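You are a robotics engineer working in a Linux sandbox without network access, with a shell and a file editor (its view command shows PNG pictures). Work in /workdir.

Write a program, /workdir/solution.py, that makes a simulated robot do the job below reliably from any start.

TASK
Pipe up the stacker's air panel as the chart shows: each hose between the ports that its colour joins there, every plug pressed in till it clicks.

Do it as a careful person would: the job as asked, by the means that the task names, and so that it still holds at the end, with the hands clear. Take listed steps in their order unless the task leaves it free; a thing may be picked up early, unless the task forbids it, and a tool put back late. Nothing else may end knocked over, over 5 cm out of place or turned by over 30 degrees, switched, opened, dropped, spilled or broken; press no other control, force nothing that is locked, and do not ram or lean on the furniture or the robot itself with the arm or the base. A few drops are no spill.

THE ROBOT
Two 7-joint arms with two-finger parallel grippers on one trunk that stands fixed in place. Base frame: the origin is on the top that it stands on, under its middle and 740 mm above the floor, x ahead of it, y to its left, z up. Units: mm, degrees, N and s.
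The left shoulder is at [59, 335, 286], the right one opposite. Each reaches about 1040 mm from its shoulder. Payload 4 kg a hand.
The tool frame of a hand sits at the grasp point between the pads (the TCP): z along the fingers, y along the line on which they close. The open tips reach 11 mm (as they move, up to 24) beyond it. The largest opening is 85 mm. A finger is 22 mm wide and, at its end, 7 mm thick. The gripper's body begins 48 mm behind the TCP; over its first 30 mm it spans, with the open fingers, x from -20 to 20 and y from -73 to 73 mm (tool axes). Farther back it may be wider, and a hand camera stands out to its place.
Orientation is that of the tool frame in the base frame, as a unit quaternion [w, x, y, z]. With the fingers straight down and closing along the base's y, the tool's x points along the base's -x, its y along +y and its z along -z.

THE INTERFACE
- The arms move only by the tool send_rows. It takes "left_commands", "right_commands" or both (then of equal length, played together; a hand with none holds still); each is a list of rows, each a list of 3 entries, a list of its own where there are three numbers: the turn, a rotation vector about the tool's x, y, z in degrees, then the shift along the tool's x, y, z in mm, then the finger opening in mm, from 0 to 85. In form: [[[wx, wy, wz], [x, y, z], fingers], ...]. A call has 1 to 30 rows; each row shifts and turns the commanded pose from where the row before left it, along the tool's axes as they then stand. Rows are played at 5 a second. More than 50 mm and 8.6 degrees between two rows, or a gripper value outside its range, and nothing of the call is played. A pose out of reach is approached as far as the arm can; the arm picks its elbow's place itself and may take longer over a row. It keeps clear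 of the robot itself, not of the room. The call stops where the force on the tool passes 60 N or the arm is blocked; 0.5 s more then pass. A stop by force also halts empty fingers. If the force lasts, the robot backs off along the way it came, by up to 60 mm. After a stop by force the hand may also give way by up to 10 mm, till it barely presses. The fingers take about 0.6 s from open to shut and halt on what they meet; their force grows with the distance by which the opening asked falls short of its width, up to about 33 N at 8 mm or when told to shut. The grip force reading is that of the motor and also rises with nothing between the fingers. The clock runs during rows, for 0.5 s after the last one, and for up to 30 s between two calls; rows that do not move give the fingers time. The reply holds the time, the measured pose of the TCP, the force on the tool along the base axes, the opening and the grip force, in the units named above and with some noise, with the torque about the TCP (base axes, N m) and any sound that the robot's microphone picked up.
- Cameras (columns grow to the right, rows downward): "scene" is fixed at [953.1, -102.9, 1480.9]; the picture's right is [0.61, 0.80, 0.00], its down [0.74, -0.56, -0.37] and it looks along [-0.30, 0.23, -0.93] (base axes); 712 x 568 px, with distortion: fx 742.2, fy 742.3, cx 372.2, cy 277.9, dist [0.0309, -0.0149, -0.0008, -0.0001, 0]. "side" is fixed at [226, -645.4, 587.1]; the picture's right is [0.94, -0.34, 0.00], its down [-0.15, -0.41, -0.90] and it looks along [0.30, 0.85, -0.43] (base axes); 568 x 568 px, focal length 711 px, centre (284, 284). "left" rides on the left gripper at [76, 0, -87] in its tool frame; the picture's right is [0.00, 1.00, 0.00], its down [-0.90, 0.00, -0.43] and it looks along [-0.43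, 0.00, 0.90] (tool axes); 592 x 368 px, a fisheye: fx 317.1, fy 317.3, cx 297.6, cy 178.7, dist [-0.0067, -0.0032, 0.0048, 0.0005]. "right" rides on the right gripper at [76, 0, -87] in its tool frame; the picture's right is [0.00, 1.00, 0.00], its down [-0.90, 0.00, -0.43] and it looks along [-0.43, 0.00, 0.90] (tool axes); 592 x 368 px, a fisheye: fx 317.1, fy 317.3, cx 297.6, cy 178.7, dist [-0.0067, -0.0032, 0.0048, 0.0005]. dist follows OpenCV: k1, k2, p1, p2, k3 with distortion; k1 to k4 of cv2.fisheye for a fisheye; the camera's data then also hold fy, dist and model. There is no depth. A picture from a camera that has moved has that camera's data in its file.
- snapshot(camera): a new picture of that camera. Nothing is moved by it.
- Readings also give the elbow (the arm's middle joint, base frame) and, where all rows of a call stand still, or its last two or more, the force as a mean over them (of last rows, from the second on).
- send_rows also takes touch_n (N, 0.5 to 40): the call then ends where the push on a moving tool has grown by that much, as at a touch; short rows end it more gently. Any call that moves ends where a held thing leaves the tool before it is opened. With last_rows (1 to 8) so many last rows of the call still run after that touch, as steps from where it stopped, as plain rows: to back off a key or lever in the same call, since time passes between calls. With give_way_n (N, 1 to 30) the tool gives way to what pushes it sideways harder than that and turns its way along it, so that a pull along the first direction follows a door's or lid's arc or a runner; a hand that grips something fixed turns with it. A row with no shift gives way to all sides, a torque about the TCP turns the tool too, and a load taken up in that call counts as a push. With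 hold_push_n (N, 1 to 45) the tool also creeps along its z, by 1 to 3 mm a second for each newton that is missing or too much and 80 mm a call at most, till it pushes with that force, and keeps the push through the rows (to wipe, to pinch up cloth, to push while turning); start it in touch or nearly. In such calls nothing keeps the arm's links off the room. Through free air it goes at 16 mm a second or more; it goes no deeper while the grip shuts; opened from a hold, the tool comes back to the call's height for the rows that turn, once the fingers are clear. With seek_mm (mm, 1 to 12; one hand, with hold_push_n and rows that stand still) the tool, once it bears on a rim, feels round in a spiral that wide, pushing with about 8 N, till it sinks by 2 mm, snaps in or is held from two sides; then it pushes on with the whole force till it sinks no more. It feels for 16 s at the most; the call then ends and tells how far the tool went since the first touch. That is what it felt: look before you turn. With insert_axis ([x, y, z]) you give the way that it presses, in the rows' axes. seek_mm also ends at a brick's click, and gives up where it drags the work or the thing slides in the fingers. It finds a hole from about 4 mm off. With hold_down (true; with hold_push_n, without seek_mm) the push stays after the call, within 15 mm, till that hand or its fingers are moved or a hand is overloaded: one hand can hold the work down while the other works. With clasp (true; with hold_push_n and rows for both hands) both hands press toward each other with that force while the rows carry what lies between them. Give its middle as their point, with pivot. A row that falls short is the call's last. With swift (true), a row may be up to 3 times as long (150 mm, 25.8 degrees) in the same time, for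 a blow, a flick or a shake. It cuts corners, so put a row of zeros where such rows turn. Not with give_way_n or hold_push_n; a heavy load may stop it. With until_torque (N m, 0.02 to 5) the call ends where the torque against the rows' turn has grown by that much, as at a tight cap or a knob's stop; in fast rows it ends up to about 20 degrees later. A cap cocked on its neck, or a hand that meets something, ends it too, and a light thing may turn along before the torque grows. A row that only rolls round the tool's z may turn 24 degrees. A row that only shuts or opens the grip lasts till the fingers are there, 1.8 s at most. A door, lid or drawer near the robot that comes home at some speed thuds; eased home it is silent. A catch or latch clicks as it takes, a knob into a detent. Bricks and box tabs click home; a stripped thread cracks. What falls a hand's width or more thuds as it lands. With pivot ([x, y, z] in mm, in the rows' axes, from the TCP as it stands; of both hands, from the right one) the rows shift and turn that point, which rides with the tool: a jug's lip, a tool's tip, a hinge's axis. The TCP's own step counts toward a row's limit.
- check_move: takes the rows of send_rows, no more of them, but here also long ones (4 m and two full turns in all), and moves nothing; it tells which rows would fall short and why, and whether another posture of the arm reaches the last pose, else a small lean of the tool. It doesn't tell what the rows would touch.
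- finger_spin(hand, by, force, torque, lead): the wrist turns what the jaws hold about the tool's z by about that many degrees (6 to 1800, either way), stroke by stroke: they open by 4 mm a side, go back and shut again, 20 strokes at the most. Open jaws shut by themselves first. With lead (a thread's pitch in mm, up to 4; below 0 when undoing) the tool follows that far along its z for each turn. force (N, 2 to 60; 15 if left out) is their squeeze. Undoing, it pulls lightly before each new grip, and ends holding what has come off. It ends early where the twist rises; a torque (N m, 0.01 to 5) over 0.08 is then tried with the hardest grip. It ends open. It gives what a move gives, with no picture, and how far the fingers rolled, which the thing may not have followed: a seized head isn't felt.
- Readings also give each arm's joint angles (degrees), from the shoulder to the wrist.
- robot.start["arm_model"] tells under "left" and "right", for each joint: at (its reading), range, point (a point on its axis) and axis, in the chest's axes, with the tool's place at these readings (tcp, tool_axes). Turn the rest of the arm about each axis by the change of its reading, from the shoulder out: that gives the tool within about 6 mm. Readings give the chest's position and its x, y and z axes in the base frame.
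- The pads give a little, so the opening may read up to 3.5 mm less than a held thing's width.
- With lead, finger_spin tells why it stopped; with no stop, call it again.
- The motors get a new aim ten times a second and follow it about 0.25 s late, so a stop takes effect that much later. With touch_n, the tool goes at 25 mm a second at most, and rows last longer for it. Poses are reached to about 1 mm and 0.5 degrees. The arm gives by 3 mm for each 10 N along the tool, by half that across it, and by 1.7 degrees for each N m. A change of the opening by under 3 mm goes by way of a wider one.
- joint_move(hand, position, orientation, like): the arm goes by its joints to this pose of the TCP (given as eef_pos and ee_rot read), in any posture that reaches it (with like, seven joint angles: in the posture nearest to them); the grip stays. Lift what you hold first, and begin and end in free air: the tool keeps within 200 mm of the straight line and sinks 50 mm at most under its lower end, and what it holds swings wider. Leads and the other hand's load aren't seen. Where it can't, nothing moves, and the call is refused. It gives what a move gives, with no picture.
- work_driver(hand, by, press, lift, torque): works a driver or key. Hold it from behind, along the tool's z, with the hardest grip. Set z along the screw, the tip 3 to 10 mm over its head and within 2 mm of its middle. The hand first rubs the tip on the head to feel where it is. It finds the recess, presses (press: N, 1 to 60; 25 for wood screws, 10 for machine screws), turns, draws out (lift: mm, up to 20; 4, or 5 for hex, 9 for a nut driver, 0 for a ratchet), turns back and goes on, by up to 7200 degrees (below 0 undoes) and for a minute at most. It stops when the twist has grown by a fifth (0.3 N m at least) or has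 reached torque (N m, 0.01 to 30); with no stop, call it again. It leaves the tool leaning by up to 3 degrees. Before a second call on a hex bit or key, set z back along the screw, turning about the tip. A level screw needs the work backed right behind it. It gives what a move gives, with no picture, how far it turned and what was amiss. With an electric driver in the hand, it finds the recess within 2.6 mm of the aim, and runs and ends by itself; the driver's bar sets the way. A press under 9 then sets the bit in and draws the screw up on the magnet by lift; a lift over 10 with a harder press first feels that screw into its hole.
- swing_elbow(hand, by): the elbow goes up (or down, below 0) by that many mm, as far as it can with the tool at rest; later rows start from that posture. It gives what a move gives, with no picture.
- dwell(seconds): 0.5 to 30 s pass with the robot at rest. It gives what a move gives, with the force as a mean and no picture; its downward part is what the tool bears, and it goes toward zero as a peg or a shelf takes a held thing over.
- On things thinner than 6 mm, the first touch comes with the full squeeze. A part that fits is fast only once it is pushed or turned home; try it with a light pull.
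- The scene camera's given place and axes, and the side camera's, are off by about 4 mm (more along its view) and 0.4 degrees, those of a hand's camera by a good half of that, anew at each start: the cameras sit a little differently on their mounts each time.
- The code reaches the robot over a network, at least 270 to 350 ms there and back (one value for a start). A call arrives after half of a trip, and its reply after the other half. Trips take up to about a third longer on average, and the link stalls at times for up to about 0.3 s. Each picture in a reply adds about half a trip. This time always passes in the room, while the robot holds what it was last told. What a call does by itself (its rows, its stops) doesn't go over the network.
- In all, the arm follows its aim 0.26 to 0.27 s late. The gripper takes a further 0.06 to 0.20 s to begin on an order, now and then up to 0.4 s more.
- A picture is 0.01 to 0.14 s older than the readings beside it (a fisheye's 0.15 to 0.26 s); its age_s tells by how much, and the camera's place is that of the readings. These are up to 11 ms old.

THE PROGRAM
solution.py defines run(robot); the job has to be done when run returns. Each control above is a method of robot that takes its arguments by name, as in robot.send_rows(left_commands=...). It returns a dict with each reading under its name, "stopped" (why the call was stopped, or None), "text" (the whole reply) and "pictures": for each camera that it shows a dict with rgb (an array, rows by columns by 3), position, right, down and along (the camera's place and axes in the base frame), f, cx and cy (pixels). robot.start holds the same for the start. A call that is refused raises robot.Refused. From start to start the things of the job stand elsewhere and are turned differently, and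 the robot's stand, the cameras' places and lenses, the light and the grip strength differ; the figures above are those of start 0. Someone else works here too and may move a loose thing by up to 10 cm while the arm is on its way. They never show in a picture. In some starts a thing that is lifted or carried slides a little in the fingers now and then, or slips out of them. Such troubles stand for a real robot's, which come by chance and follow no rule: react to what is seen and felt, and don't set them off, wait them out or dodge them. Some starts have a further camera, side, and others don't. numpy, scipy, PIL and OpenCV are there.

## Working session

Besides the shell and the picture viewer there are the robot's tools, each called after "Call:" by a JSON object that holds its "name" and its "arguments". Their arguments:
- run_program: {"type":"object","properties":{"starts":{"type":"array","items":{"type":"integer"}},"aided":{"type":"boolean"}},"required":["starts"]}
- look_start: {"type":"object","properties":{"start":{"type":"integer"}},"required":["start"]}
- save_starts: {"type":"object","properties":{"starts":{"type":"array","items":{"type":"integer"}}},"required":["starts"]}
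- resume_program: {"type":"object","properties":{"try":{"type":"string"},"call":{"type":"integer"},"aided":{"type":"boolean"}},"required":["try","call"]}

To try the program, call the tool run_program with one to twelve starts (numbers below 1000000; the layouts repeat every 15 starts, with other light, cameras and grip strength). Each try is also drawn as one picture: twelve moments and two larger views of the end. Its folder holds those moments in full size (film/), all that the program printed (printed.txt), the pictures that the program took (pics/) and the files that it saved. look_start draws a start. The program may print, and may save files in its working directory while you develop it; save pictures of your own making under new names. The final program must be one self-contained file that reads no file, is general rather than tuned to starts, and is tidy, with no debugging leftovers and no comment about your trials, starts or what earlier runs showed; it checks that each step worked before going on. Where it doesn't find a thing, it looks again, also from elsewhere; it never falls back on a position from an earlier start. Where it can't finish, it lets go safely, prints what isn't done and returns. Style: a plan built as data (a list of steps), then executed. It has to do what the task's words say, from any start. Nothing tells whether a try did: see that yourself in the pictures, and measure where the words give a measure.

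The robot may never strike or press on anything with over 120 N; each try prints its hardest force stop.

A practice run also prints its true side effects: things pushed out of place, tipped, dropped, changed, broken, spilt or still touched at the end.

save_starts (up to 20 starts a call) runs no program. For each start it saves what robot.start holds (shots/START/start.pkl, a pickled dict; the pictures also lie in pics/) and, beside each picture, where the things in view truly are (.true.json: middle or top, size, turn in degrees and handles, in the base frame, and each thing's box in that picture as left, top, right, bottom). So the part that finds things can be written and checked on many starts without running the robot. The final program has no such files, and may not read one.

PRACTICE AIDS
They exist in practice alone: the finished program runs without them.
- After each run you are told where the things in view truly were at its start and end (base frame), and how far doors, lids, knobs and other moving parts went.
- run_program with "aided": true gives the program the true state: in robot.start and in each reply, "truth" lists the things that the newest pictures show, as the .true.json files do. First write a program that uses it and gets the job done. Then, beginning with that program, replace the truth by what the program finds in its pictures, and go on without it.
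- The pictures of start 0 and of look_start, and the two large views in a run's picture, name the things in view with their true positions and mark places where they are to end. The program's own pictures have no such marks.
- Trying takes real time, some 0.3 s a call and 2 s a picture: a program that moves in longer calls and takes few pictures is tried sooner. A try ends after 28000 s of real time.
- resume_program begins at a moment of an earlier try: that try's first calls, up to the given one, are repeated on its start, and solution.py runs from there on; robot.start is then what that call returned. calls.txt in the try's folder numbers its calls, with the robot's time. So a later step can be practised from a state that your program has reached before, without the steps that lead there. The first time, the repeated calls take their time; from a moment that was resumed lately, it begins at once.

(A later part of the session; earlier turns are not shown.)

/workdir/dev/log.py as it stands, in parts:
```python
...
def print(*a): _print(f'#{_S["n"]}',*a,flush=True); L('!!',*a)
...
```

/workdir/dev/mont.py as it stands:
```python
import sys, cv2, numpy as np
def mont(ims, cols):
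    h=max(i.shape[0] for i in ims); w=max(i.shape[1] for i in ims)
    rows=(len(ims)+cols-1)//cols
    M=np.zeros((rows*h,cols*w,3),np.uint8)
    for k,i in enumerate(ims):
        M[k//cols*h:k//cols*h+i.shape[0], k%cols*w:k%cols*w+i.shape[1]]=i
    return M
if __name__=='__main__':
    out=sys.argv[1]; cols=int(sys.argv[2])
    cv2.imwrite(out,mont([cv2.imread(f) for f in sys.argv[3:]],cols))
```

```bash
cd /workdir/dev; cat src/70_plan.py
```

```text
# ---------------------------------------------------------------- choosing how to hold and seat a plug

TILTS = np.array([35.0, 45.0, 55.0])  # of the fingers toward the nipple, from square to the plug
ROLLS = np.arange(0.0, 360.0, 15.0)   # the sides of a plug that the hand may come from
OPENING = 32.0
HOVER = NIPPLE_LENGTH + 12.0          # over its seat, where a plug is looked at once more
STAGING_COST = 25.0
HAND_COSTS = np.array([0.0, 2.0])


def grip_pose(tilt, depth, side=1):
    """The tool in a plug's frame, the pads' corners this deep past its axis; side 1 has the camera at the nipple."""
    t = np.radians(np.asarray(tilt, float))[..., None]
    z, along = np.cos(t) * [-1, 0, 0] + np.sin(t) * UP, np.sin(t) * [1, 0, 0] + np.cos(t) * UP
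    corner = np.array([-depth, 0, -2.0])
    return Pose(corner + np.where(t < 0, -11, 11) * along - 23.5 * z, frame(z, np.asarray(side)[..., None] * along))


def grip_depth(plug):
    return 7.0 if plug.lying else 9.5


def cheapest(costs, most):
    """The indices of the lowest costs that aren't blocked, lowest first."""
    order = np.argsort(costs, None)[:most]
    return zip(*np.unravel_index(order[costs.ravel()[order] < BLOCKED], costs.shape))


def strain(swing, twist):
    """The cost of swinging an arch round its seated plug, and of turning the other plug beyond that."""
    return 3 * (swing / 100) ** 4 + 3 * (twist / 90) ** 2 + 3 * (twist / 110) ** 6


@dataclass
class Handling:
    """One way to take a plug and bring it somewhere."""
    hand: str
    plug: Plug
    start: Pose           # the plug's frame as it is taken
    grip: Pose            # the tool in that frame
    way: list             # the frames that it then passes in straight lines
    cost: float
    port: str = None
    seat: Pose = None     # the plug's frame in that port
    stands: tuple = None  # postures to come in from, with their costs and tool poses


class Planner:
    """Weighs the ways to hold plugs, by hand, tilt and roll, against what is in the way."""

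    def __init__(self, rig, room, pilot):
        self.rig, self.room, self.pilot = rig, room, pilot

    def hard_cost(self, tools, opening=OPENING):
        """The cost of the hand's nearness to bench, panel, chart and robot."""
        spheres = hand_spheres(opening)
        points = tools.points(spheres[:, :3])
        bench = self.room.bench_gap(points) - spheres[:, 3]
        pads, rest = bench[..., :PADS].min(-1), bench[..., PADS:].min(-1)
        far = (self.room.far_gap(points) - spheres[:, 3]).min(-1)
        cost = 2 * shortfall(pads, 3) + 10 * shortfall(rest, 14) + 14 * shortfall(far, 45)
        return cost + BLOCKED * ((pads < -1.5) | (rest < 1) | (far < 8))

    def soft_cost(self, tools, cloud, lifts=(0, 45, 90, 145, 205), opening=OPENING):
        """The cost of the hand's nearness to hoses at these poses, above them and as it backs off."""
        spheres = np.vstack([hand_spheres(opening), [(0, 0, -270, 46), (0, 0, -310, 62)]])
        ways = [tools.shifted(lift * UP) for lift in lifts] + [tools.backed(back) for back in (35, 70)]
        return np.max([cloud.cost(way.points(spheres[:, :3]), spheres[:, 3], 16) for way in ways], 0)

    def reach_costs(self, tools):
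        """The cost of the best posture of each arm for each pose."""
        costs = np.full((len(HANDS), len(tools.p)), BLOCKED)
        for cost, hand in zip(costs, HANDS):
            index, q = self.rig.arms[hand].postures(tools)
            np.minimum.at(cost, index, self.pilot.posture_cost(hand, q, hoses=False))
        return costs + HAND_COSTS[:, None]

    def rate(self, tools, own, clouds):
        """Costs by (what is in the way, hand, pose): first what is always there, then each cloud."""
        costs = np.zeros((1 + len(clouds), len(HANDS), len(tools.p)))
        costs[0] = self.hard_cost(tools)
        free = np.flatnonzero(costs[0, 0] < BLOCKED)
        costs[0][:, free] += self.reach_costs(tools[free])
        free = np.flatnonzero(costs[0].min(0) < BLOCKED)
        if len(free):
            costs[0][:, free] += self.soft_cost(tools[free], own, [0])
            for cost, cloud in zip(costs[1:], clouds):
                cost[:, free] = self.soft_cost(tools[free], cloud)
        return costs

    def holds(self, plug, hose, clouds):
        """The costs of holding this plug of this hose, by (what is in the way, hand, tilt, roll)."""
        tilt, roll = grid(TILTS, ROLLS)
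        tools = plug.frames(roll) * grip_pose(tilt, grip_depth(plug))
        costs = self.rate(tools, Cloud(hose.beads(plug)), clouds)
        costs[0] += 0.6 * (tilt != 45) + (4 * (wrap(roll) / 15) ** 2 if plug.middle[2] < 20 and plug.lying else 0)
        return costs.reshape(costs.shape[:2] + (len(TILTS), len(ROLLS)))

    def hanging(self, seated, azimuth):
        """The hose as it stands when one plug is seated and the arch points this way."""
        place = seated.middle * [1, 1, 0] + ARCH_SPAN * heading(azimuth)
        place = place + (self.room.ground(place) + SLEEVE_HALF + NIPPLE_LENGTH) * UP
        return Hose(seated.colour, [seated, Plug(seated.colour, place, -UP)])

    def port_costs(self, colour, port, partner, clouds):
        """The costs of seating a first plug here, of taking the other one by where it lands, and of a second plug."""
        seated = self.room.seated(colour, port)
        first = self.holds(seated, Hose(colour, [seated]), clouds)
        second = self.holds(seated, Hose(colour, [seated, self.room.seated(colour, partner)]), clouds)
        landings = []
        for azimuth in ROLLS[::2]:
            hose = self.hanging(seated, azimuth)
            plug = hose.plugs[1]
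            costs = self.holds(plug, hose, clouds)
            around = plug.middle + 12 * heading(np.arange(0, 360, 45))
            drop = np.concatenate([hose.curve()[8::2], plug.middle + np.arange(0, 260, 20)[:, None] * UP])
            costs[0] += 4 * ramp(np.ptp(self.room.ground(around)), 6, 20)
            costs[0] += 12 * shortfall(self.room.far_gap(drop).min(), 45) + 6 * shortfall(self.room.bench_gap(plug.middle), 18)
            costs[1:] += np.reshape([2 * cloud.cost(drop, 8, 30) for cloud in clouds], (-1, 1, 1, 1))
            landings.append(costs)
        return first, np.stack(landings, 1), second

    def seating_costs(self, ports, tables, present):
        """The cost of the whole hose by (first port, side of the other plug, hand, tilt, roll) of the first seating."""
        result = []
        for one, other in (ports, ports[::-1]):
            first, landing, second = (np.tensordot([1, *present], table, 1) for table in
                                      (tables[one][0], tables[one][1], tables[other][2]))
            swing = wrap(bearing(self.room.port(other) - self.room.port(one)) - ROLLS[::2])[:, None, None]
            carry = strain(swing, wrap(ROLLS - ROLLS[:, None] - swing))
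            finish = (landing[..., None] + second[:, :, None] + carry[:, None, None]).min((1, 2, 3, 4)).clip(0, 200)
            finish = np.interp(ROLLS, ROLLS[::2], finish, period=360)
            finish = 0.6 * finish + 0.2 * (np.roll(finish, 1) + np.roll(finish, -1))
            result.append([first + np.roll(finish, side * len(ROLLS) // 4) for side in (1, -1)])
        return np.array(result)

    def pick_costs(self, hose):
        """The cost of picking a loose hose up, by (side of the other plug, hand, tilt), with the plug and roll."""
        costs = np.full((2, len(HANDS), len(TILTS)), BLOCKED)
        choices = np.empty(costs.shape, object)
        for plug in hose.plugs:
            holds = self.holds(plug, hose, [self.room.cloud(hose.colour)]).sum(0) + 20 * ramp(plug.match, 0.65, 0.4)
            for hand, tilt in np.ndindex(holds.shape[:2]):
                roll = ROLLS[holds[hand, tilt].argmin()]
                side = int(hose.other(plug) is not None and plug.frames(roll).local(hose.other(plug).middle)[1] < 0)
                if holds[hand, tilt].min() < costs[side, hand, tilt]:
                    costs[side, hand, tilt], choices[side, hand, tilt] = holds[hand, tilt].min(), (plug, roll)
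        return costs, choices

    def order(self, joins):
        """The order of the hoses in which those already fitted are least in the way."""
        self.pilot.take_stock()
        arches = {c: Cloud(Hose(c, [self.room.seated(c, port) for port in ports]).beads()) for c, ports in joins.items()}
        costs = {}
        for colour, ports in joins.items():
            others = [c for c in joins if c != colour]
            tables = {one: self.port_costs(colour, one, other, [arches[c] for c in others])
                      for one, other in (ports, ports[::-1])}
            picks = np.minimum(self.pick_costs(self.room.hoses[colour])[0], STAGING_COST)[..., None]
            for present in itertools.product((0, 1), repeat=len(others)):
                before = frozenset(itertools.compress(others, present))
                costs[colour, before] = (self.seating_costs(ports, tables, present) + picks).min()
        return min(itertools.permutations(joins),
                   key=lambda order: sum(costs[c, frozenset(order[:i])] for i, c in enumerate(order)))

    def complete(self, option):
        """Adds to a handling the postures from which the arm can do all of it, and the least cost of these."""
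        hand, pilot, arm = option.hand, self.pilot, self.rig.arms[option.hand]
        tool = option.start * option.grip
        q = arm.postures(Pose.joined([tool]))[1]
        if not len(q):
            option.cost = BLOCKED
            return option
        end, costs = pilot.trace(hand, q, [tool] + [pose * option.grip for pose in option.way])
        if option.seat is not None and len(option.way) == 1:
            over, over_costs, _ = self.over_port(hand, option.seat * option.grip)
            costs += (np.abs(end[:, None] - over).max(-1) / 40 + over_costs).min(-1, initial=BLOCKED)
        stands = [tool.backed(70), tool.backed(45)]
        if option.plug.lying:
            stands[1:] = [tool.backed(25).shifted(55 * UP), tool.backed(-15).shifted(75 * UP)]
        traced = [pilot.trace(hand, q, [tool, stand]) for stand in stands]
        option.stands = (np.concatenate([q for q, _ in traced]),
                         np.concatenate([np.maximum(costs, cost) + i for i, (_, cost) in enumerate(traced)]),
                         Pose.joined([stand for stand in stands for _ in q]))
        option.cost += (option.stands[1] + 0.2 * pilot.travel_time(hand, option.stands[0])).min()
        return option

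    def over_port(self, hand, tool):
        """The postures from which the tool can come straight down to this pose, their costs and tool poses."""
        q = self.rig.arms[hand].postures(Pose.joined([tool]))[1]
        if not len(q):
            return q, np.zeros(0), tool
        tools, postures, costs = [tool], [q], [np.zeros(len(q))]
        for lift in (140, 220, 300):
            tools.append(tool.shifted(lift * UP))
            q, cost = self.pilot.trace(hand, q, tools[-2:])
            postures.append(q)
            costs.append(np.maximum(cost, costs[-1]))
        return np.concatenate(postures[1:]), np.concatenate(costs[1:]), Pose.joined([t for t in tools[1:] for _ in q])

    def best(self, options, most):
        """The cheapest of the first few handlings once their postures are worked out, or None."""
        best = None
        for tried, option in enumerate(options):
            if option.cost >= BLOCKED or best is not None and (tried >= most or option.cost > best.cost - 1):
                break
            if self.complete(option).cost < (BLOCKED if best is None else best.cost):
                best = option
        return best

    def first_plug(self, hose, ports):
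        """How to seat one plug of a hose that lies loose, or None if it is better laid out anew."""
        self.pilot.take_stock(carried=hose.colour)
        tables = {one: self.port_costs(hose.colour, one, other, [self.pilot.cloud]) for one, other in (ports, ports[::-1])}
        picks, choices = self.pick_costs(hose)
        costs = self.seating_costs(ports, tables, [1]) + picks[..., None] + BLOCKED * (picks[..., None] > STAGING_COST)

        def options():
            for port, side, hand, tilt, roll in cheapest(costs, 40):
                plug, pick_roll = choices[side, hand, tilt]
                start, seat = plug.frames(pick_roll), self.room.seated(hose.colour, ports[port]).frames(ROLLS[roll])
                yield Handling(HANDS[hand], plug, start, grip_pose(TILTS[tilt], grip_depth(plug)), [start.shifted(100 * UP)],
                               costs[port, side, hand, tilt, roll], ports[port], seat)

        return self.best(options(), 6)

    def second_plug(self, hose, port):
        """How to seat the plug that hangs from the arch, or None."""
        self.pilot.take_stock(carried=hose.colour)
        anchor, plug, seated = hose.seated[0], hose.loose[0], self.room.seated(hose.colour, port)
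        takes = self.holds(plug, hose, [self.pilot.cloud]).sum(0)
        seats = self.holds(seated, Hose(hose.colour, [anchor, seated]), [self.pilot.cloud]).sum(0)
        starts, ends = plug.frames(ROLLS), seated.frames(ROLLS)
        swing = wrap(bearing(seated.middle - anchor.middle) - bearing(plug.middle - anchor.middle))
        upright = turn(unit(np.cross(plug.axis, -UP)) * angle_between(plug.axis, -UP))
        twist = wrap(ROLLS - bearing(apply(upright, starts.R[..., 0]))[:, None] - swing)
        costs = takes[..., None] + seats[:, :, None] + strain(swing, twist)

        def options():
            for hand, tilt, i, j in cheapest(costs, 60):
                grip = grip_pose(TILTS[tilt], grip_depth(plug))
                way, cost = self.way_round(anchor, starts[i], ends[j], swing + twist[i, j], grip)
                yield Handling(HANDS[hand], plug, starts[i], grip, way, costs[hand, tilt, i, j] + cost, port, ends[j])

        return self.best(options(), 8)

    def way_round(self, anchor, start, seat, yaw, grip):
        """The best way for a plug round the hose's seated end to just over its port, and its cost."""
        share = np.linspace(0, 1, 7)
        out = [(pose.p - anchor.middle) * [1, 1, 0] for pose in (start, seat)]
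        angle = bearing(out[0]) + share * wrap(bearing(out[1]) - bearing(out[0]))
        tip = turn_of(turn(-yaw * UP) @ seat.R @ start.R.T)
        R = turn(share[:, None] * yaw * UP) @ turn(ramp(share, -0.1, 0.6)[:, None] * tip) @ start.R
        best = (None, np.inf)
        for height, bulge in zip(*grid([115, 160, 205, 245, 280], [0, -25, 45, 90])):
            radius = norm(out[0]) + share * (norm(out[1]) - norm(out[0])) + bulge * np.sin(np.pi * share)
            level = np.maximum(height * np.array([0.85, 1, 1, 1, 1, 1, 0.85]), max(start.p[2], seat.p[2]) + 40)
            places = anchor.middle * [1, 1, 0] + radius[:, None] * heading(angle) + level[:, None] * UP
            way = [Pose(p, r) for p, r in zip(places, R)] + [seat.shifted(HOVER * UP)]
            frames = steps_through([start, *way], 22, 15)[1:]
            tools, spheres = frames * grip, hand_spheres(16)
            touch = (self.pilot.cloud.cost(frames.points([[0, 0, s] for s in (20, 0, -25, -60)]), 7, 25) * 2
                     + self.pilot.cloud.cost(tools.points(spheres[:, :3]), spheres[:, 3], 16)
                     + Cloud(Hose(anchor.colour, [anchor]).beads()).cost(tools.points(spheres[:, :3]), spheres[:, 3], 16))
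            taut = np.hypot(radius, 1.25 * (level - anchor.middle[2])).max()
            cost = touch.max() + self.hard_cost(tools[2:], 16).max() + 15 * ramp(taut, 240, 320) ** 2 + height / 200
            best = min(best, (way, cost + BLOCKED * (taut > 320) + abs(bulge) / 200), key=lambda found: found[1])
        return best

    def places(self, hose, plug, area):
        """Frames in which this plug could lie on the bench, its hose inside the area, and their costs."""
        shape = plug.frames(0).local(np.concatenate([hose.curve()[::3]] + [p.at(np.array([22, -12])) for p in hose.plugs]))
        if not plug.lying:
            shape = shape * [0, 1, 1]
        x, y, yaw = grid(np.arange(-330, 331, 30), np.arange(-330, 331, 30), ROLLS)
        frames = Pose(plug.middle * [1, 1, 0] + np.stack([x, y, SLEEVE_RADIUS + 0 * x], -1), frame(heading(yaw), UP))
        points = frames.points(shape) * [1, 1, 0] + SLEEVE_RADIUS * UP
        outside = (points[..., :2] @ area[:, :2].T + area[:, 2]).max((1, 2))
        frames, points, outside = (v[outside < 40] for v in (frames, points, outside))
        body = frames.points([[0, 0, 24], [0, 0, 0], [0, 0, -35]])
        costs = (4 * ramp(outside, 0, 40) + 10 * shortfall(self.room.bench_gap(points + 14 * UP).min(-1), 12)
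                 + 20 * shortfall(self.room.far_gap(points).min(-1), 50) + self.pilot.cloud.cost(points, 4, 20).clip(0, 4)
                 + 8 * self.pilot.cloud.cost(body, 10, 25) + BLOCKED * (self.room.edge_gap(points).min(-1) < 30)
                 + BLOCKED * (self.room.ground(frames.points(18 * np.vstack([np.eye(3), -np.eye(3)]))).max(-1) > 0))
        costs += norm(frames.p - plug.middle) / 80 + angle_between(frames.R[..., 2], plug.axis) / 60
        keep = np.argsort(costs)[:600]
        return frames[keep], costs[keep]

    def staging(self, hose, area):
        """How to lay a hose out anew so that it can be picked up at a useful tilt, or None."""
        self.pilot.take_stock(carried=hose.colour)
        cloud, options = self.pilot.cloud, []
        for plug in hose.plugs:
            rolls = [-12, 0, 12] if plug.lying and plug.middle[2] < 20 else ROLLS
            tilt, side, roll = grid([-60, -45, -30, -15, 15, 40], [1, -1], rolls)
            grips = grip_pose(tilt, grip_depth(plug), side)
            takes = self.rate(plug.frames(roll) * grips, Cloud(hose.beads(plug)), [cloud]).sum(0)
            takes += np.abs(wrap(roll)) / 4 * plug.lying + 0.5 * (side < 0) + 20 * ramp(plug.match, 0.65, 0.4)
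            frames, costs = self.places(hose, plug, area)
            costs = costs + self.rate(frames * grip_pose(45, 7.0), Cloud(), [cloud]).sum(0).min(0) * 2
            frames, costs = frames[np.argsort(costs)[:40]], np.sort(costs)[:40]
            for hand, i in cheapest(takes, 8):
                start = plug.frames(roll[i])
                ends = frames * Pose(0 * UP, spin(UP, -roll[i] * (plug.lying and abs(roll[i]) < 15)))
                total = takes[hand, i] + costs + self.rate(ends * grips[i], Cloud(), [cloud]).sum(0)[hand]
                for j, in cheapest(total, 3):
                    lift = (55 + self.room.ground(line(start.p, ends.p[j], 12)).max()) * UP
                    way = [start.shifted(lift), ends[j].shifted(lift), ends[j]]
                    options.append(Handling(HANDS[hand], plug, start, grips[i], way, total[j]))
        return self.best(sorted(options, key=lambda option: option.cost), 6)
```

```bash
cd /workdir/dev; cat src/80_job.py log.py; cat lib.py fake.py
```

```text
# ---------------------------------------------------------------- the job

FOUND = 0.55  # the least match at which a plug counts as seen


@dataclass
class Hold:
    """A plug in the fingers."""
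    hand: str
    plug: Plug
    grip: Pose  # the tool in the plug's frame


class Job:
    def __init__(self, robot):
        self.rig, self.room = Rig(robot), Room()
        self.pilot = Pilot(self.rig, self.room)
        self.planner = Planner(self.rig, self.room, self.pilot)
        self.survey = Survey(self.room, self.rig.mounts)
        self.hand, self.surveyed = "left", set()
        self.joins, self.area, self.hold = {}, None, None
        self.views = []  # the hand pictures since anything was last moved

    # ---- looking

    def look(self):
        self.views.append(self.rig.look(self.hand))
        return self.views[-1]

    def look_at(self, target, *sides, **rate):
        self.views.append(self.pilot.look_at(self.hand, target, *sides, **rate))
        return self.views[-1]

    def find_panel(self):
        self.room.panel = self.scene_panel = find_panel(self.rig.look("scene"))
        if self.room.panel is None:
            raise Setback("the panel isn't in view")

    def read_chart(self):
        room, colours = self.room, {}
        for attempt in range(6):
            target = room.panel.points([0, 350, 130]) if room.chart is None else room.chart.points([0, 70, 125])
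            front = bearing(-room.panel.R[:, 1]) + np.array([-30, 0, 30])
            view = self.look_at(target, [360 + 25 * attempt], [45, 55], front, rate=self.unlike(self.views))
            chart = find_chart(view, norm(view.pose.p - target))
            if chart is not None:
                room.chart = chart
                colours.update(read_chart(view, chart))
            self.joins = {c: [port for port in colours if colours[port] == c] for c in COLOURS}
            if all(len(ports) == 2 for ports in self.joins.values()):
                return
        raise Setback("the chart can't be read")

    @staticmethod
    def unlike(views):
        """A cost for tool poses that are turned like those of these pictures."""
        return lambda tools: sum(8 * shortfall(norm(turn_of(view.tool.R.T @ tools.R)), 130) for view in views)

    def survey_ports(self):
        """Looks at the ports from several sides, to learn the panel's pose and how the hand's camera sits."""
        taken = []
        for attempt in range(7):
            shift, distance = [(0, 270), (-70, 210), (70, 210)][attempt % 3]
            view = self.look_at(self.room.panel.points(PANEL_MIDDLE + [shift, 0, 0]), [distance, distance + 60], [55, 70, 85],
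                                range(0, 360, 45), rate=self.unlike(taken))
            taken.append(view)
            self.survey.add(view, 7 if self.survey.sightings else 14)
            if sum(seen.mount is view.mount for seen, _, _ in self.survey.sightings) >= 3:
                break
        if not self.survey.sightings:
            raise Setback("the ports can't be made out")
        self.surveyed.add(self.hand)

    def use(self, hand):
        if hand != self.hand:
            self.pilot.park(self.hand)
            self.hand = hand
        if hand not in self.surveyed:
            views = list(self.views)
            self.survey_ports()
            self.views = views

    def find_hoses(self):
        scene = self.rig.look("scene")
        scene.mount.correction = scene.given.inverse() * self.room.panel * self.scene_panel.inverse() * scene.given
        for colour, hose in self.room.hoses.items():
            spotted = [plug for view in [scene, *self.views] for plug in spot_lying(view, colour, self.room, 4)]
            hose.plugs = [plug for plug in distinct(spotted, 16) if plug.match > 0.42][:2]
        known = [self.room.panel.points([(x, y, 0) for x in PANEL_BLOCKS[0, :2] for y in PANEL_BLOCKS[0, 2:4]]),
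                 self.room.chart.points([[-CHART_HALF_WIDTH, 0, 0], [CHART_HALF_WIDTH, 0, 0]])]
        self.area = ConvexHull(np.concatenate(known + [hose.curve() for hose in self.room.hoses.values()])[:, :2]).equations

    def refresh(self, hose):
        """Updates a hose's loose plugs from the newest picture, and from older ones where they agree with it."""
        view, room = self.views[-1], self.room

        def allowed(points):
            apart = [norm(points - plug.middle) > 18 for plug in hose.seated]
            return np.all([room.may_hold_plug(points), points[:, 2] > -25, *apart], 0)

        guesses = [settle([view], plug) for plug in spot_lying(view, hose.colour, room, 3)]
        guesses += spot_anywhere(view, hose.colour, allowed)
        found = []
        for plug in distinct(guesses)[:4]:
            if plug.match > 0.4 and allowed(plug.middle[None])[0]:
                found.append(triangulate(self.views[-4:], plug))
        found = [plug for plug in distinct(found) if plug.match > FOUND and allowed(plug.middle[None])[0]]
        unseen = [plug for plug in hose.loose if not view.shows(plug.at(np.array([-12, 12]))).all()
                  and all(norm(plug.middle - other.middle) > 25 for other in found)]
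        hose.plugs = (hose.seated + found + unseen)[:2]
        return [plug for plug in hose.loose if plug in found]

    def locate(self, hose):
        """Looks at a hose's loose plugs until one of them is seen from two sides."""
        for attempt in range(4):
            if not hose.loose:
                raise Setback(f"no loose {hose.colour} plug is in view")
            target = np.mean([plug.middle for plug in hose.loose], 0)
            sights = [unit(view.pose.p - target) for view in self.views[-2:] if view.shows(target)]

            def rate(tools):
                eyes = tools.points([HAND_EYE])[:, 0]
                return norm(eyes - target) / 40 + sum(20 * shortfall(angle_between(eyes - target, s), 70) for s in sights)

            self.look_at(target, [170, 220, 290], [45, 60] if hose.loose[0].lying else [30, 42, 55], rate=rate)
            seen = self.refresh(hose)
            if seen and (seen[0].lying or seen[0].sides >= 2):
                return
        raise Setback(f"the {hose.colour} plug can't be made out")

    # ---- handling

    def take(self, option):
        """Closes the fingers on a plug, after a last look at it from close by."""
        rig, hand, hose = self.rig, option.hand, self.room.hoses[option.plug.colour]
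        self.use(hand)
        if abs(rig.width(hand) - OPENING) > 3:
            rig.stay(hand, opening=OPENING)
        self.pilot.take_stock(hand)
        self.pilot.travel(hand, *option.stands)
        self.look()
        plug = min(self.refresh(hose), key=lambda p: norm(p.middle - option.plug.middle), default=None)
        if plug is None or norm(plug.middle - option.plug.middle) > 18 or angle_between(plug.axis, option.plug.axis) > 20:
            raise Setback(f"the {hose.colour} plug isn't where it was")
        place = Pose(plug.middle, frame(plug.axis, option.start.R[:, 0]))
        tool = place * option.grip
        near = tool.shifted(22 * unit(rig.pose(hand).p - tool.p))
        self.views = []
        rig.move(hand, near, mm=12)
        rig.move(hand, tool, mm=5, touch_n=6)
        if norm(rig.pose(hand).p - tool.p) > 3.5:
            raise Setback(f"the fingers met something on their way to the {hose.colour} plug")
        rig.stay(hand, opening=0)
        if not 13.5 < rig.width(hand) < 17.5:
            raise Setback(f"the fingers closed to {rig.width(hand):.0f} mm, not on the {hose.colour} plug")
        inside = rig.pose(hand).inverse() * place
        flat = np.array([1, 0, 1])
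        self.hold = Hold(hand, plug, Pose(inside.p * flat, frame(inside.R[:, 2] * flat, inside.R[:, 0] * flat)).inverse())
        self.look()

    def carry(self, *frames, **options):
        """Takes the held plug straight through these frames."""
        stopped = self.rig.move(self.hand, *(pose * self.hold.grip for pose in frames), **options)
        if stopped or self.rig.width(self.hand) < 12:
            raise Setback(f"carrying the {self.hold.plug.colour} plug failed: {stopped}")

    def load_cost(self, option):
        """A cost for tool poses by what the hose that hangs from the fingers would come near."""
        hose, room, plug_frame = self.room.hoses[option.plug.colour], self.room, self.hold.grip.inverse()
        other = hose.other(self.hold.plug)
        side = 1 if other is None else np.sign(option.start.local(other.middle)[1])
        shape = np.array([(0, 0, 25), (0, 0, -60), (0, 3, -120), (0, 10, -175), (0, 35, -195), (0, 55, -160),
                          (0, 60, -100), (0, 60, -40), (0, 60, 20)]) * [1, side, 1]
        droop = np.array([0, 5, 15, 25, 35, 45, 55, 60, 65])[:, None] * UP

        def cost(tools):
            frames = tools * plug_frame
            points = frames.points(shape) - droop
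            gaps = np.minimum(room.bench_gap(points) + 25, room.far_gap(points) - 10).min(-1)
            upset = ramp(frames.R[..., 2, 0], -0.1, -0.7) + ramp(frames.R[..., 2, 2], 0.3, 0.9)
            return (shortfall(gaps.clip(-20), 50) + self.pilot.cloud.cost(points, 12, 35) + 0.7 * upset
                    + 0.6 * ramp(room.edge_gap(points).mean(-1), 90, 0) + 0.15 * ramp(frames.p[..., 2], 150, 500))

        return cost

    def press_in(self, option):
        """From just over its port, presses the held plug in till it clicks, and lets go of it."""
        rig, hand, hose = self.rig, self.hand, self.room.hoses[option.plug.colour]
        self.look()
        tool = option.seat * self.hold.grip
        snaps = rig.snaps
        rig.move(hand, tool.shifted((NIPPLE_LENGTH + 3) * UP), mm=6)
        rig.move(hand, tool.shifted(-2 * UP), mm=2.5, touch_n=4)
        for push in (20, 28):
            rig.stay(hand, 3, hold_push_n=push, seek_mm=5, insert_axis=(tool.R.T @ -UP).tolist())
            if rig.snaps > snaps:
                break
        else:
            raise Setback(f"the {hose.colour} plug didn't click into {option.port}")
        seated = self.room.seated(hose.colour, option.port)
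        hose.plugs = [seated if plug is self.hold.plug else plug for plug in hose.plugs]
        self.let_go()
        return seated

    def let_go(self):
        self.rig.stay(self.hand, opening=OPENING)
        self.rig.move(self.hand, self.rig.pose(self.hand).backed(65), mm=12)
        self.hold, self.views = None, []
        self.look()

    def stage(self, hose):
        option = self.planner.staging(hose, self.area)
        if option is None:
            raise Setback(f"the {hose.colour} hose is out of reach")
        self.take(option)
        *way, end = option.way
        self.carry(*way, end.shifted(12 * UP), mm=15)
        self.rig.move(self.hand, end * self.hold.grip, mm=4, touch_n=4)
        moved = end * option.start.inverse()
        hose.plugs = [Plug(hose.colour, moved.points(plug.middle), moved.R @ plug.axis, plug.match) for plug in hose.plugs]
        self.let_go()

    def seat_first(self, hose):
        self.locate(hose)
        option = self.planner.first_plug(hose, self.joins[hose.colour])
        if option is None:
            self.stage(hose)
            self.locate(hose)
            option = self.planner.first_plug(hose, self.joins[hose.colour])
            if option is None:
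                raise Setback(f"the {hose.colour} hose can't be picked up as it lies")
        self.take(option)
        self.carry(*option.way, mm=15)
        self.pilot.take_stock(self.hand, hose.colour)
        self.pilot.travel(self.hand, *self.planner.over_port(self.hand, option.seat * self.hold.grip), self.load_cost(option))
        self.carry(option.seat.shifted(HOVER * UP), mm=15)
        other = hose.other(self.hold.plug)
        side = 1 if other is None else np.sign(option.start.local(other.middle)[1])
        seated = self.press_in(option)
        hose.plugs = self.planner.hanging(seated, bearing(side * option.seat.R[:, 1])).plugs

    def seat_second(self, hose):
        expected = hose.plugs
        if not self.views or not self.refresh(hose):
            hose.plugs = expected
        self.locate(hose)
        port = next(port for port in self.joins[hose.colour] if port != hose.seated[0].port)
        option = self.planner.second_plug(hose, port)
        if option is None:
            raise Setback(f"the second {hose.colour} plug can't be reached")
        self.take(option)
        self.carry(*option.way, mm=10, touch_n=7)
        self.press_in(option)
        fit_sway([self.views[-1], self.rig.look("scene")], hose)

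    def fit(self, colour):
        hose = self.room.hoses[colour]
        if not hose.seated:
            self.seat_first(hose)
        if len(hose.seated) < 2:
            self.seat_second(hose)

    def recover(self):
        self.let_go()


@dataclass
class Step:
    what: str
    action: object
    arguments: tuple = ()
    tries: int = 3


def execute(job, plan):
    """Does the steps in turn, each again after a setback; returns those that stay undone."""
    undone = []
    for step in plan:
        for _ in range(step.tries):
            try:
                step.action(*step.arguments)
                break
            except Setback as setback:
                print(f"{step.what}: {setback}")
                job.recover()
        else:
            undone.append(step.what)
    return undone


def run(robot):
    job = Job(robot)
    undone = execute(job, [Step("find the panel", job.find_panel), Step("read the chart", job.read_chart),
                           Step("survey the ports", job.survey_ports), Step("find the hoses", job.find_hoses)])
    if not undone:
        undone = execute(job, [Step(f"fit the {colour} hose", job.fit, (colour,)) for colour in job.planner.order(job.joins)])
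    print("Not done: " + "; ".join(undone) if undone else "All hoses are in.")


# ---- dev logging
import pickle, time, sys, traceback
np.set_printoptions(precision=1, suppress=True, linewidth=250)
_F=open('log.txt','w'); _print=print; _T0=time.time()
def L(*a): _print(*a,file=_F,flush=True)
def print(*a): _print(f'#{_S["n"]}',*a,flush=True); L('!!',*a)
_S={'n':0,'cpu':0,'col':None,'job':None}
_call=Rig.call; _move=Rig.move
def _c(self,control,**k):
    t=time.time(); cpu=time.process_time()-_S['cpu']
    try:
        r=_call(self,control,**k)
    finally:
        _S['n']+=1; _S['cpu']=time.process_time()
    h=k.get('hand') or ('left' if 'left_commands' in k else 'right')
    n=self.now; ex=' '.join(f'{a[:5]}={b}' for a,b in k.items() if a in('touch_n','hold_push_n','seek_mm'))
    like=' dq %.0f'%np.abs(np.array(k['like'])-self.joints(h)).max() if 'like' in k else ' rows %d'%len(k.get(h+'_commands',[]))
    L(f"   #{_S['n']} t={n['time']:.0f} cpu {cpu:.0f} real {time.time()-t:.0f} {h[0]}{like} {ex} p{self.pose(h).p} q{self.joints(h).round().astype(int)} F{self.force(h)} w{self.width(h)} {n.get('heard','')} {[v for a,v in n.items() if 'first touch' in a] or ''} {(r or '')[:110]}")
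    if 'seek_mm' in k: L('      text:',[l for l in n['text'].split('\n') if not any(l.startswith(x) for x in('left_','right_','chest','time'))])
    return r
def _m(self,hand,*goals,**k):
    r=_move(self,hand,*goals,**k); T=self.pose(hand)
    L(f"      miss {T.p-goals[-1].p} {norm(turn_of(T.R.T@goals[-1].R)):.1f}deg")
    return r
def _true(T,col): return [t for t in T or [] if t['name']==f'{col} hose plug']
def _l(self,camera):
    cpu=time.process_time()-_S['cpu']
    r=self.robot.snapshot(camera=camera); _S['n']+=1; _S['cpu']=time.process_time()
    picture=r['pictures'][camera]
    hand = (self.pose(camera), self.width(camera)) if camera in HANDS else ()
    v=View(picture, self.mounts[camera], *hand); v.n=_S['n']; v.truth=r.get('truth')
    who='<'.join(sys._getframe(i).f_code.co_name for i in (2,3) )
    P=dict(picture); P['rgb']=cv2.imencode('.png',picture['rgb'])[1]
    j=_S['job']; hold=j and j.hold
    state=j and dict(panel=j.room.panel and (j.room.panel.p,j.room.panel.R),chart=j.room.chart and (j.room.chart.p,j.room.chart.R),
        hoses={c:[(p.middle,p.axis,p.match,p.port) for p in h.plugs] for c,h in j.room.hoses.items()},grip=hold and (hold.grip.p,hold.grip.R),col=_S['col'])
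    with open('log.pkl','ab') as f: pickle.dump(dict(n=_S['n'],cam=camera,who=who,pic=P,now={k:x for k,x in self.now.items() if k not in('pictures','arm_model','text','truth')},truth=r.get('truth'),err=self.mounts[camera].error.copy(),state=state),f)
    tp=_true(v.truth,_S['col'])
    L(f"   #{_S['n']} look {camera} ({who}) cpu {cpu:.0f} true",[(t['centre'],t['yaw'],t['tilt']) for t in tp])
    if hold and tp:
        f=self.pose(hold.hand)*hold.grip.inverse(); t=min(tp,key=lambda t:norm(t['centre']-f.p))
        L(f"      in-hand err (n,y,a) {f.local(t['centre'])-[0,0,1.5]} tilt believed {angle_between(f.R[:,2],-UP):.0f} true {t['tilt']}")
    return v
Rig.call=_c; Rig.look=_l; Rig.move=_m
def _P(p): return f"{p.middle} ax{(p.axis*100).round().astype(int)} m{p.match:.2f} s{p.sides}"
def _wrap(cls,name,before=None,after=None):
    f=getattr(cls,name)
    def g(self,*a,**k):
        if before: before(self,*a)
        r=f(self,*a,**k)
        if after: after(self,r,*a)
        return r
    setattr(cls,name,g)
def _opt(tag):
    def g(self,o,*a):
        if o is None: L(tag,None); return
        yaw=bearing(self.room.panel.R[:,0]); tilt=90-angle_between(o.grip.R[:,2],UP)
        L(f"{tag} {o.plug.colour} {o.hand} cost {o.cost:.1f} tilt {tilt:.0f} plug {self.room.panel.local(o.plug.middle)} x-from {wrap(bearing(o.start.R[:,0])-yaw):.0f}",
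          f"-> {o.port} from {wrap(bearing(o.seat.R[:,0])-yaw):.0f} top {max(w.p[2] for w in o.way):.0f}" if o.port else f"-> {self.room.panel.local(o.way[-1].p)} dir {wrap(bearing(o.way[-1].R[:,2])-yaw):.0f}")
    return g
def _ref(self,r,hose):
    tp=_true(self.views[-1].truth,hose.colour); out=[]
    for p in r:
        t=min(tp,key=lambda t:norm(t['centre']-p.middle),default=None)
        out.append(_P(p)+('' if t is None else f" err{p.at(1.5)-t['centre']} tilt {min(angle_between(p.axis,UP),angle_between(p.axis,-UP)):.0f}/{t['tilt']}"))
    L('   refresh',' | '.join(out))
_wrap(Job,'__init__',after=lambda s,r,*a:_S.update(job=s))
_wrap(Job,'fit',before=lambda s,c:(_S.update(col=c),L('== fit',c)))
_wrap(Job,'refresh',after=_ref)
_wrap(Job,'survey_ports',after=lambda s,r:L('survey',s.room.panel.p,bearing(s.room.panel.R[:,0]),s.rig.mounts[s.hand].error,[len(x[1]) for x in s.survey.sightings]))
_wrap(Job,'find_hoses',after=lambda s,r:L('hoses',*[f"\n  {c} {[_P(p) for p in h.plugs]}" for c,h in s.room.hoses.items()]))
_wrap(Planner,'order',after=lambda s,r,*a:L('order',r))
for _n in('first_plug','second_plug','staging'): _wrap(Planner,_n,after=_opt(_n))
_wrap(Pilot,'route',after=lambda s,r,h,a,b,*x:L(f'      route cost {r[0]:.1f} direct time {np.abs(a-b).max()/19:.1f} stops {len(r[1])-2}') if r[0]>np.abs(a-b).max()/19+8 else 0)
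_run=run
def run(robot):
    try: _run(robot)
    finally:
        j=_S['job']
        pickle.dump(dict(ports={p:j.room.port(p) for p in PORTS},joins=j.joins,sway={c:h.sway for c,h in j.room.hoses.items()}),open('end.pkl','wb'))
        _print(f"real {time.time()-_T0:.0f} s, cpu {time.process_time():.0f} s")
import glob, pickle, json, time, sys, os
_src=''.join(open(f).read() for f in sorted(glob.glob('/workdir/dev/src/*.py')))
open('/tmp/_all.py','w').write(_src)
exec(compile(_src,'/tmp/_all.py','exec'))
np.set_printoptions(precision=2, suppress=True, linewidth=170)
from mont import mont
def start(s): return pickle.load(open(f'/workdir/shots/{s}/start.pkl','rb'))
def truth(s,cam='scene'): return json.load(open(f'/workdir/shots/{s}/pics/000_{cam}.true.json'))['things']
def save(name,im): cv2.imwrite('/workdir/dev/'+name+'.png',np.clip(im,0,255).astype(np.uint8)[...,::-1])
def q2R(q): return Rotation.from_quat([q[1],q[2],q[3],q[0]]).as_matrix()
def readlog(run):
    out=[]
    with open(f'/workdir/runs/{run}/log.pkl','rb') as f:
        while True:
            try: d=pickle.load(f)
            except EOFError: break
            d['pic']['rgb']=cv2.imdecode(d['pic']['rgb'],-1); out.append(d)
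    return out
def views(run,err=None):
    mounts={h:Mount([2.5]*3+[.3]*3) for h in HANDS}; mounts['scene']=Mount([6]*3+[.5]*3); mounts['side']=Mount([6]*3+[.5]*3)
    V=[]
    for d in readlog(run):
        c=d['cam']; n=d['now']
        hand=(Pose(np.array(n[c+'_eef_pos']),q2R(n[c+'_ee_rot'])),n[c+'_grip_width']) if c in HANDS else ()
        v=View(d['pic'],mounts[c],*hand); v.raw=d['pic']['rgb']; v.n=d['n']; v.cam=c; v.who=d['who']; v.truth=d['truth']; v.now=n
        mounts[c].learn(d['err']); V.append(v)
    return V,mounts
# kinematic stand-in for the robot, to try the planning offline
from lib import *
class Fake:
    class Refused(Exception): pass
    def __init__(s,k):
        s.start=start(k); s.now=dict(s.start); s.t=0
        chest=Pose(np.array(s.start['chest position']),np.array(s.start['chest axes']).T)
        s.arms={h:Arm(s.start['arm_model'][h],chest) for h in HANDS}
    def _set(s,h,q):
        T=s.arms[h].chain(q)[2]; x,y,z,w=Rotation.from_matrix(T.R).as_quat()
        s.now={**s.now,h+'_joint angles':list(q),h+'_eef_pos':list(T.p),h+'_ee_rot':[w,x,y,z],'time':s.t,'stopped':None}; return s.now
    def joint_move(s,hand,position,orientation,like):
        s.t+=1.3+np.abs(np.array(like)-s.now[hand+'_joint angles']).max()/19; return s._set(hand,np.array(like))
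    def send_rows(s,**k):
        h='left' if 'left_commands' in k else 'right'; q=np.array(s.now[h+'_joint angles']); T=s.arms[h].chain(q)[2]
        for w,d,g in k[h+'_commands']:
            T=T*Pose(np.array(d,float),turn(w)); q,ok=s.arms[h].follow(q,T); s.t+=.2
            if not ok or s.arms[h].margin(q)<0: print('      !! short',q)
        s.t+=.9; s.now={**s.now,h+'_grip_width':g if g>0 else 16}
        return s._set(h,q)
    def snapshot(s,camera): return {'pictures':{camera:s.start['pictures'][camera]}}
```

View /workdir/start0/pics/000_scene.png

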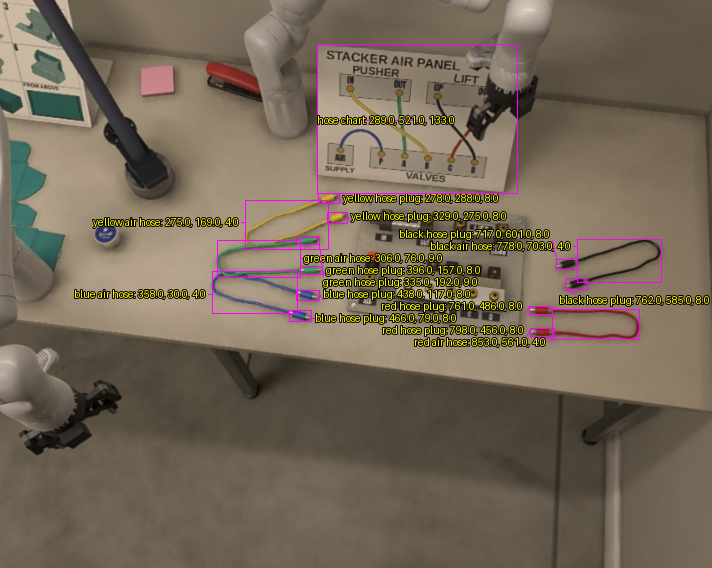

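```bash
cd /workdir; ls runs; ls runs/007_start0; cat dev/t16.py dev/t17.py dev/t10.py dev/t11.py dev/mont.py; python3 - <<'E'
import json
for t in json.load(open('/workdir/shots/0/pics/000_scene.true.json'))['things']: print({k:v for k,v in t.items() if k not in('box',)})
E
```

```text
002_start0
003_start0
004_start0
005_start0
006_start0
006_start13
006_start6
006_start9
007_start0
007_start6
007_start9
008_start0
008_start13
008_start6
008_start9
calls.txt
end.pkl
film.png
log.pkl
log.txt
printed.txt
solution.py
from lib import *
run=sys.argv[1]
V,_=views(run); D=readlog(run); out=[]
for v,d in zip(V,D):
    if v.cam=='scene' or not v.truth or v.n<12 or v.opening<20: continue
    st=d['state']; room=Room(); room.panel=Pose(*st['panel']); room.chart=Pose(*st['chart'])
    allowed=lambda p: room.may_hold_plug(p)&(p[...,2]>-25)
    for col in {st['col'],'black'}:
        T=[t for t in v.truth if t['name']==col+' hose plug']
        t0=time.time()
        F=spot(v,col,room,allowed); used=set()
        for f in F:
            t=min(T,key=lambda t:norm(t['centre']-f.middle),default=None)
            e=f.at(1.5)-t['centre'] if t else np.ones(3)*999
            if norm(e)<20: used.add(id(t))
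            tilt=min(angle_between(f.axis,UP),angle_between(f.axis,-UP))
            out.append(dict(run=run,n=v.n,col=col,kind='tp' if norm(e)<20 else 'fp',match=f.match,parts=f.parts[0],agree=f.agreement[0],misfit=f.misfit,doubt=f.doubt,e=e,dt=tilt-(min(t['tilt'],180-t['tilt']) if t else 0),tilt=t and t['tilt'],d=norm(f.middle-v.pose.p),p=f.middle,ok=bool(allowed(f.middle[None])[0]),cpu=time.time()-t0))
        for t in T:
            c=np.array(t['centre'])
            if id(t) not in used and norm(c-v.pose.p)<330 and v.shows(c+14*np.vstack([np.eye(3),-np.eye(3)])).all(): out.append(dict(run=run,n=v.n,col=col,kind='miss',d=norm(c-v.pose.p),p=c,tilt=t['tilt']))
pickle.dump(out,open(f'/tmp/{run}.pkl','wb'))
from lib import *
O=[o for r in sys.argv[1:] for o in pickle.load(open(f'/tmp/{r}.pkl','rb'))]
tp=[o for o in O if o['kind']=='tp']; fp=[o for o in O if o['kind']=='fp' and o['ok']]; ms=[o for o in O if o['kind']=='miss']
print(len(tp),len(fp),len(ms),'cpu',np.mean([o['cpu'] for o in tp]))
P=lambda o:f"{o['run'][-2:]}:{o['n']} {o['col']} m{o['match']:.2f} {o['parts']} a{o['agree']:.2f} mf{o['misfit']:.0f} db{o['doubt'].round(1)} e{o['e'].round(1)} dt{o['dt']:.0f}/{o['tilt']} d{o['d']:.0f} z{o['p'][2]:.0f}"
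q=lambda o:o['match']
for nm,S in(('black',[o for o in tp if o['col']=='black']),('col',[o for o in tp if o['col']!='black'])):
    print(nm,'q pct',np.percentile([q(o) for o in S],[2,5,10,25,50]),'err',np.percentile([norm(o['e']) for o in S if q(o)>.45],[50,75,90,97]),'tilt',np.percentile([abs(o['dt']) for o in S if q(o)>.45],[50,75,90,97]))
print('FP'); [print(P(o)) for o in sorted(fp,key=lambda o:-q(o))[:8]]
print('bad TP'); [print(P(o)) for o in sorted([o for o in tp if q(o)>.45 and o['d']<300],key=lambda o:-norm(o['e'])-abs(o['dt'])/3)[:7]]
print('weak'); [print(P(o)) for o in sorted([o for o in tp if o['d']<230],key=q)[:8]]
print('miss',[(o['run'][-2:],o['n'],o['col'],int(o['d']),int(o['p'][2])) for o in ms])
from fake import *
JO={'blue':['AIR','P'],'green':['A','OUT'],'yellow':['B','IN'],'red':['C','DOWN'],'black':['D','UP']}
def setup(s):
    f=Fake(s); rig=Rig(f); room=Room(); pilot=Pilot(rig,room); v=rig.look('scene'); room.panel=find_panel(v)
    T=truth(s); T2=sum([truth(s,c) for c in ('left','right')],[])
    ch=[t for t in T+T2 if t['name']=='hose chart']
    pc=room.panel.points(PANEL_MIDDLE)
    offs=[]
    for col in COLOURS:
        for t in T:
            if t['name']==col+' hose plug':
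                a=heading(t['yaw']+90.); c=np.array(t['centre']); a=a*np.sign(a@(pc-c))
                room.hoses[col].plugs.append(Plug(col,c-1.5*a,a,1.))
        for p in spot_lying(v,col,room,3):
            q=min(room.hoses[col].plugs,key=lambda q:norm(q.middle-p.middle))
            if p.match>.7: offs.append(q.middle-p.middle)
    room.panel.p[:2]+=np.median(offs,0)[:2]
    if ch: t=ch[0]; room.chart=level_pose(*(np.array(t['centre'])-95*heading(t['yaw']+90.))[:2],t['yaw'])
    else: room.chart=room.panel*level_pose(50,270,0)
    return f,rig,room,pilot,Planner(rig,room,pilot),bool(ch)
if __name__=='__main__':
  for s in map(int,sys.argv[1:]):
    f,rig,room,pilot,pl,ch=setup(s); t0=time.time()
    order=pl.order(JO); print('start',s,'yaw %.0f'%bearing(room.panel.R[:,0]),'chart',room.panel.local(room.chart.p)[:2].round(),ch,order,'%.0fs'%(time.time()-t0))
    for col in order:
        pilot.take_stock(); ports=JO[col]; cl=[room.cloud(col)]
        tables={a:pl.port_costs(col,a,b,cl) for a,b in (ports,ports[::-1])}
        sc=pl.seating_costs(ports,tables,[1]); pk,chs=pl.pick_costs(room.hoses[col])
        tot=sc+np.minimum(pk,STAGING_COST)[...,None]; i=np.unravel_index(tot.argmin(),tot.shape)
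        yaw=bearing(room.panel.R[:,0]); first=tables[ports[i[0]]][0].sum(0)[i[2:]]
        print(f"   {col:6} {ports[i[0]]:4} side {i[1]} {HANDS[i[2]]:5} tilt {TILTS[i[3]]:.0f} from {wrap(ROLLS[i[4]]-yaw):4.0f} land {wrap(ROLLS[i[4]]-yaw+(-90,90)[i[1]]):4.0f} total {tot.min():.1f} pick {pk[i[1:4]]:.1f} first {first:.1f} best2 {tables[ports[1-i[0]]][2].sum(0).min():.1f}")
        room.hoses[col]=Hose(col,[room.seated(col,p) for p in ports])
from t10 import *
for s in map(int,sys.argv[1:]):
    f,rig,room,pilot,pl,ch=setup(s)
    known = [room.panel.points([(x, y, 0) for x in PANEL_BLOCKS[0, :2] for y in PANEL_BLOCKS[0, 2:4]]),room.chart.points([[-CHART_HALF_WIDTH, 0, 0], [CHART_HALF_WIDTH, 0, 0]])]
    area = ConvexHull(np.concatenate(known + [hose.curve() for hose in room.hoses.values()])[:, :2]).equations
    yaw=bearing(room.panel.R[:,0])
    def show(tag,o,t0):
        if o is None: print('  ',tag,None); return
        tilt=90-angle_between(o.grip.R[:,2],UP)
        print(f"   {tag} {o.plug.colour} {o.hand} cost {o.cost:.1f} tilt {tilt:.0f} plug {room.panel.local(o.plug.middle).round()} x-from {wrap(bearing(o.start.R[:,0])-yaw):.0f}",
          f"-> {o.port} from {wrap(bearing(o.seat.R[:,0])-yaw):.0f} top {max(w.p[2] for w in o.way):.0f}" if o.port else f"-> {room.panel.local(o.way[-1].p).round()} dir {wrap(bearing(o.way[-1].R[:,2])-yaw):.0f}",'%.1fs'%(time.time()-t0))
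    print('start',s)
    for col in pl.order(JO):
        hose=room.hoses[col]; t0=time.time(); o=pl.first_plug(hose,JO[col])
        if o is None:
            o=pl.staging(hose,area); show('stage',o,t0)
            if o is None: continue
            moved=o.way[-1]*o.start.inverse(); hose.plugs=[Plug(col,moved.points(p.middle),moved.R@p.axis,1.) for p in hose.plugs]
            t0=time.time(); o=pl.first_plug(hose,JO[col])
        show('first',o,t0)
        if o is None: continue
        side=np.sign(o.start.local(hose.other(o.plug).middle)[1])
        hose.plugs=pl.hanging(room.seated(col,o.port),bearing(side*o.seat.R[:,1])).plugs
        t0=time.time(); o2=pl.second_plug(hose,[p for p in JO[col] if p!=o.port][0]); show('second',o2,t0)
        room.hoses[col]=Hose(col,[room.seated(col,p) for p in JO[col]])
import sys, cv2, numpy as np
def mont(ims, cols):
    h=max(i.shape[0] for i in ims); w=max(i.shape[1] for i in ims)
    rows=(len(ims)+cols-1)//cols
    M=np.zeros((rows*h,cols*w,3),np.uint8)
    for k,i in enumerate(ims):
        M[k//cols*h:k//cols*h+i.shape[0], k%cols*w:k%cols*w+i.shape[1]]=i
    return M
if __name__=='__main__':
    out=sys.argv[1]; cols=int(sys.argv[2])
    cv2.imwrite(out,mont([cv2.imread(f) for f in sys.argv[3:]],cols))
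{'name': 'blue air hose', 'centre': [358.0, 30.0, 4.0], 'corners': [[448.0, 66.0, 8.0], [420.0, 105.0, 8.0], [286.0, -6.0, 3.0], [307.0, -34.0, 3.0]], 'top_z': 8.0}
{'name': 'blue hose plug', 'centre': [466.0, 79.0, 8.0], 'size': [16.0, 16.0, 47.0], 'yaw': 126.0, 'tilt': 90, 'foot_top_z': [0.0, 16.0]}
{'name': 'blue hose plug', 'centre': [438.0, 117.0, 8.0], 'size': [16.0, 16.0, 47.0], 'yaw': 126.0, 'tilt': 90, 'foot_top_z': [0.0, 16.0]}
{'name': 'green air hose', 'centre': [306.0, 76.0, 9.0], 'corners': [[290.0, 3.0, 11.0], [383.0, 139.0, 8.0], [325.0, 173.0, 10.0], [251.0, 20.0, 12.0]], 'top_z': 12.0}
{'name': 'green hose plug', 'centre': [396.0, 157.0, 8.0], 'size': [16.0, 16.0, 47.0], 'yaw': 145.0, 'tilt': 90, 'foot_top_z': [0.0, 16.0]}
{'name': 'green hose plug', 'centre': [335.0, 192.0, 9.0], 'size': [16.0, 16.0, 47.0], 'yaw': 152.0, 'tilt': 87, 'foot_top_z': [-1.0, 18.0]}
{'name': 'yellow air hose', 'centre': [275.0, 169.0, 4.0], 'corners': [[269.0, 85.0, 3.0], [323.0, 254.0, 8.0], [273.0, 267.0, 8.0], [237.0, 100.0, 3.0]], 'top_z': 8.0}
{'name': 'yellow hose plug', 'centre': [329.0, 275.0, 8.0], 'size': [16.0, 16.0, 47.0], 'yaw': 166.0, 'tilt': 90, 'foot_top_z': [0.0, 16.0]}
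{'name': 'yellow hose plug', 'centre': [278.0, 288.0, 8.0], 'size': [16.0, 16.0, 47.0], 'yaw': 164.0, 'tilt': 90, 'foot_top_z': [0.0, 16.0]}
{'name': 'red air hose', 'centre': [853.0, 561.0, 4.0], 'corners': [[812.0, 473.0, 8.0], [919.0, 609.0, 3.0], [892.0, 632.0, 3.0], [775.0, 503.0, 8.0]], 'top_z': 8.0}
{'name': 'red hose plug', 'centre': [798.0, 456.0, 8.0], 'size': [16.0, 16.0, 47.0], 'yaw': 141.0, 'tilt': 90, 'foot_top_z': [0.0, 16.0]}
{'name': 'red hose plug', 'centre': [761.0, 486.0, 8.0], 'size': [16.0, 16.0, 47.0], 'yaw': 141.0, 'tilt': 90, 'foot_top_z': [0.0, 16.0]}
{'name': 'black air hose', 'centre': [778.0, 703.0, 4.0], 'corners': [[769.0, 606.0, 8.0], [820.0, 777.0, 3.0], [784.0, 782.0, 3.0], [724.0, 622.0, 8.0]], 'top_z': 8.0}
{'name': 'black hose plug', 'centre': [762.0, 585.0, 8.0], 'size': [16.0, 16.0, 47.0], 'yaw': 161.0, 'tilt': 90, 'foot_top_z': [0.0, 16.0]}
{'name': 'black hose plug', 'centre': [717.0, 601.0, 8.0], 'size': [16.0, 16.0, 47.0], 'yaw': 161.0, 'tilt': 90, 'foot_top_z': [0.0, 16.0]}
{'name': 'hose chart', 'centre': [289.0, 521.0, 133.0], 'size': [420.0, 193.0, 265.0], 'yaw': 47.0, 'tilt': 0, 'foot_top_z': [0.0, 265.0]}
```

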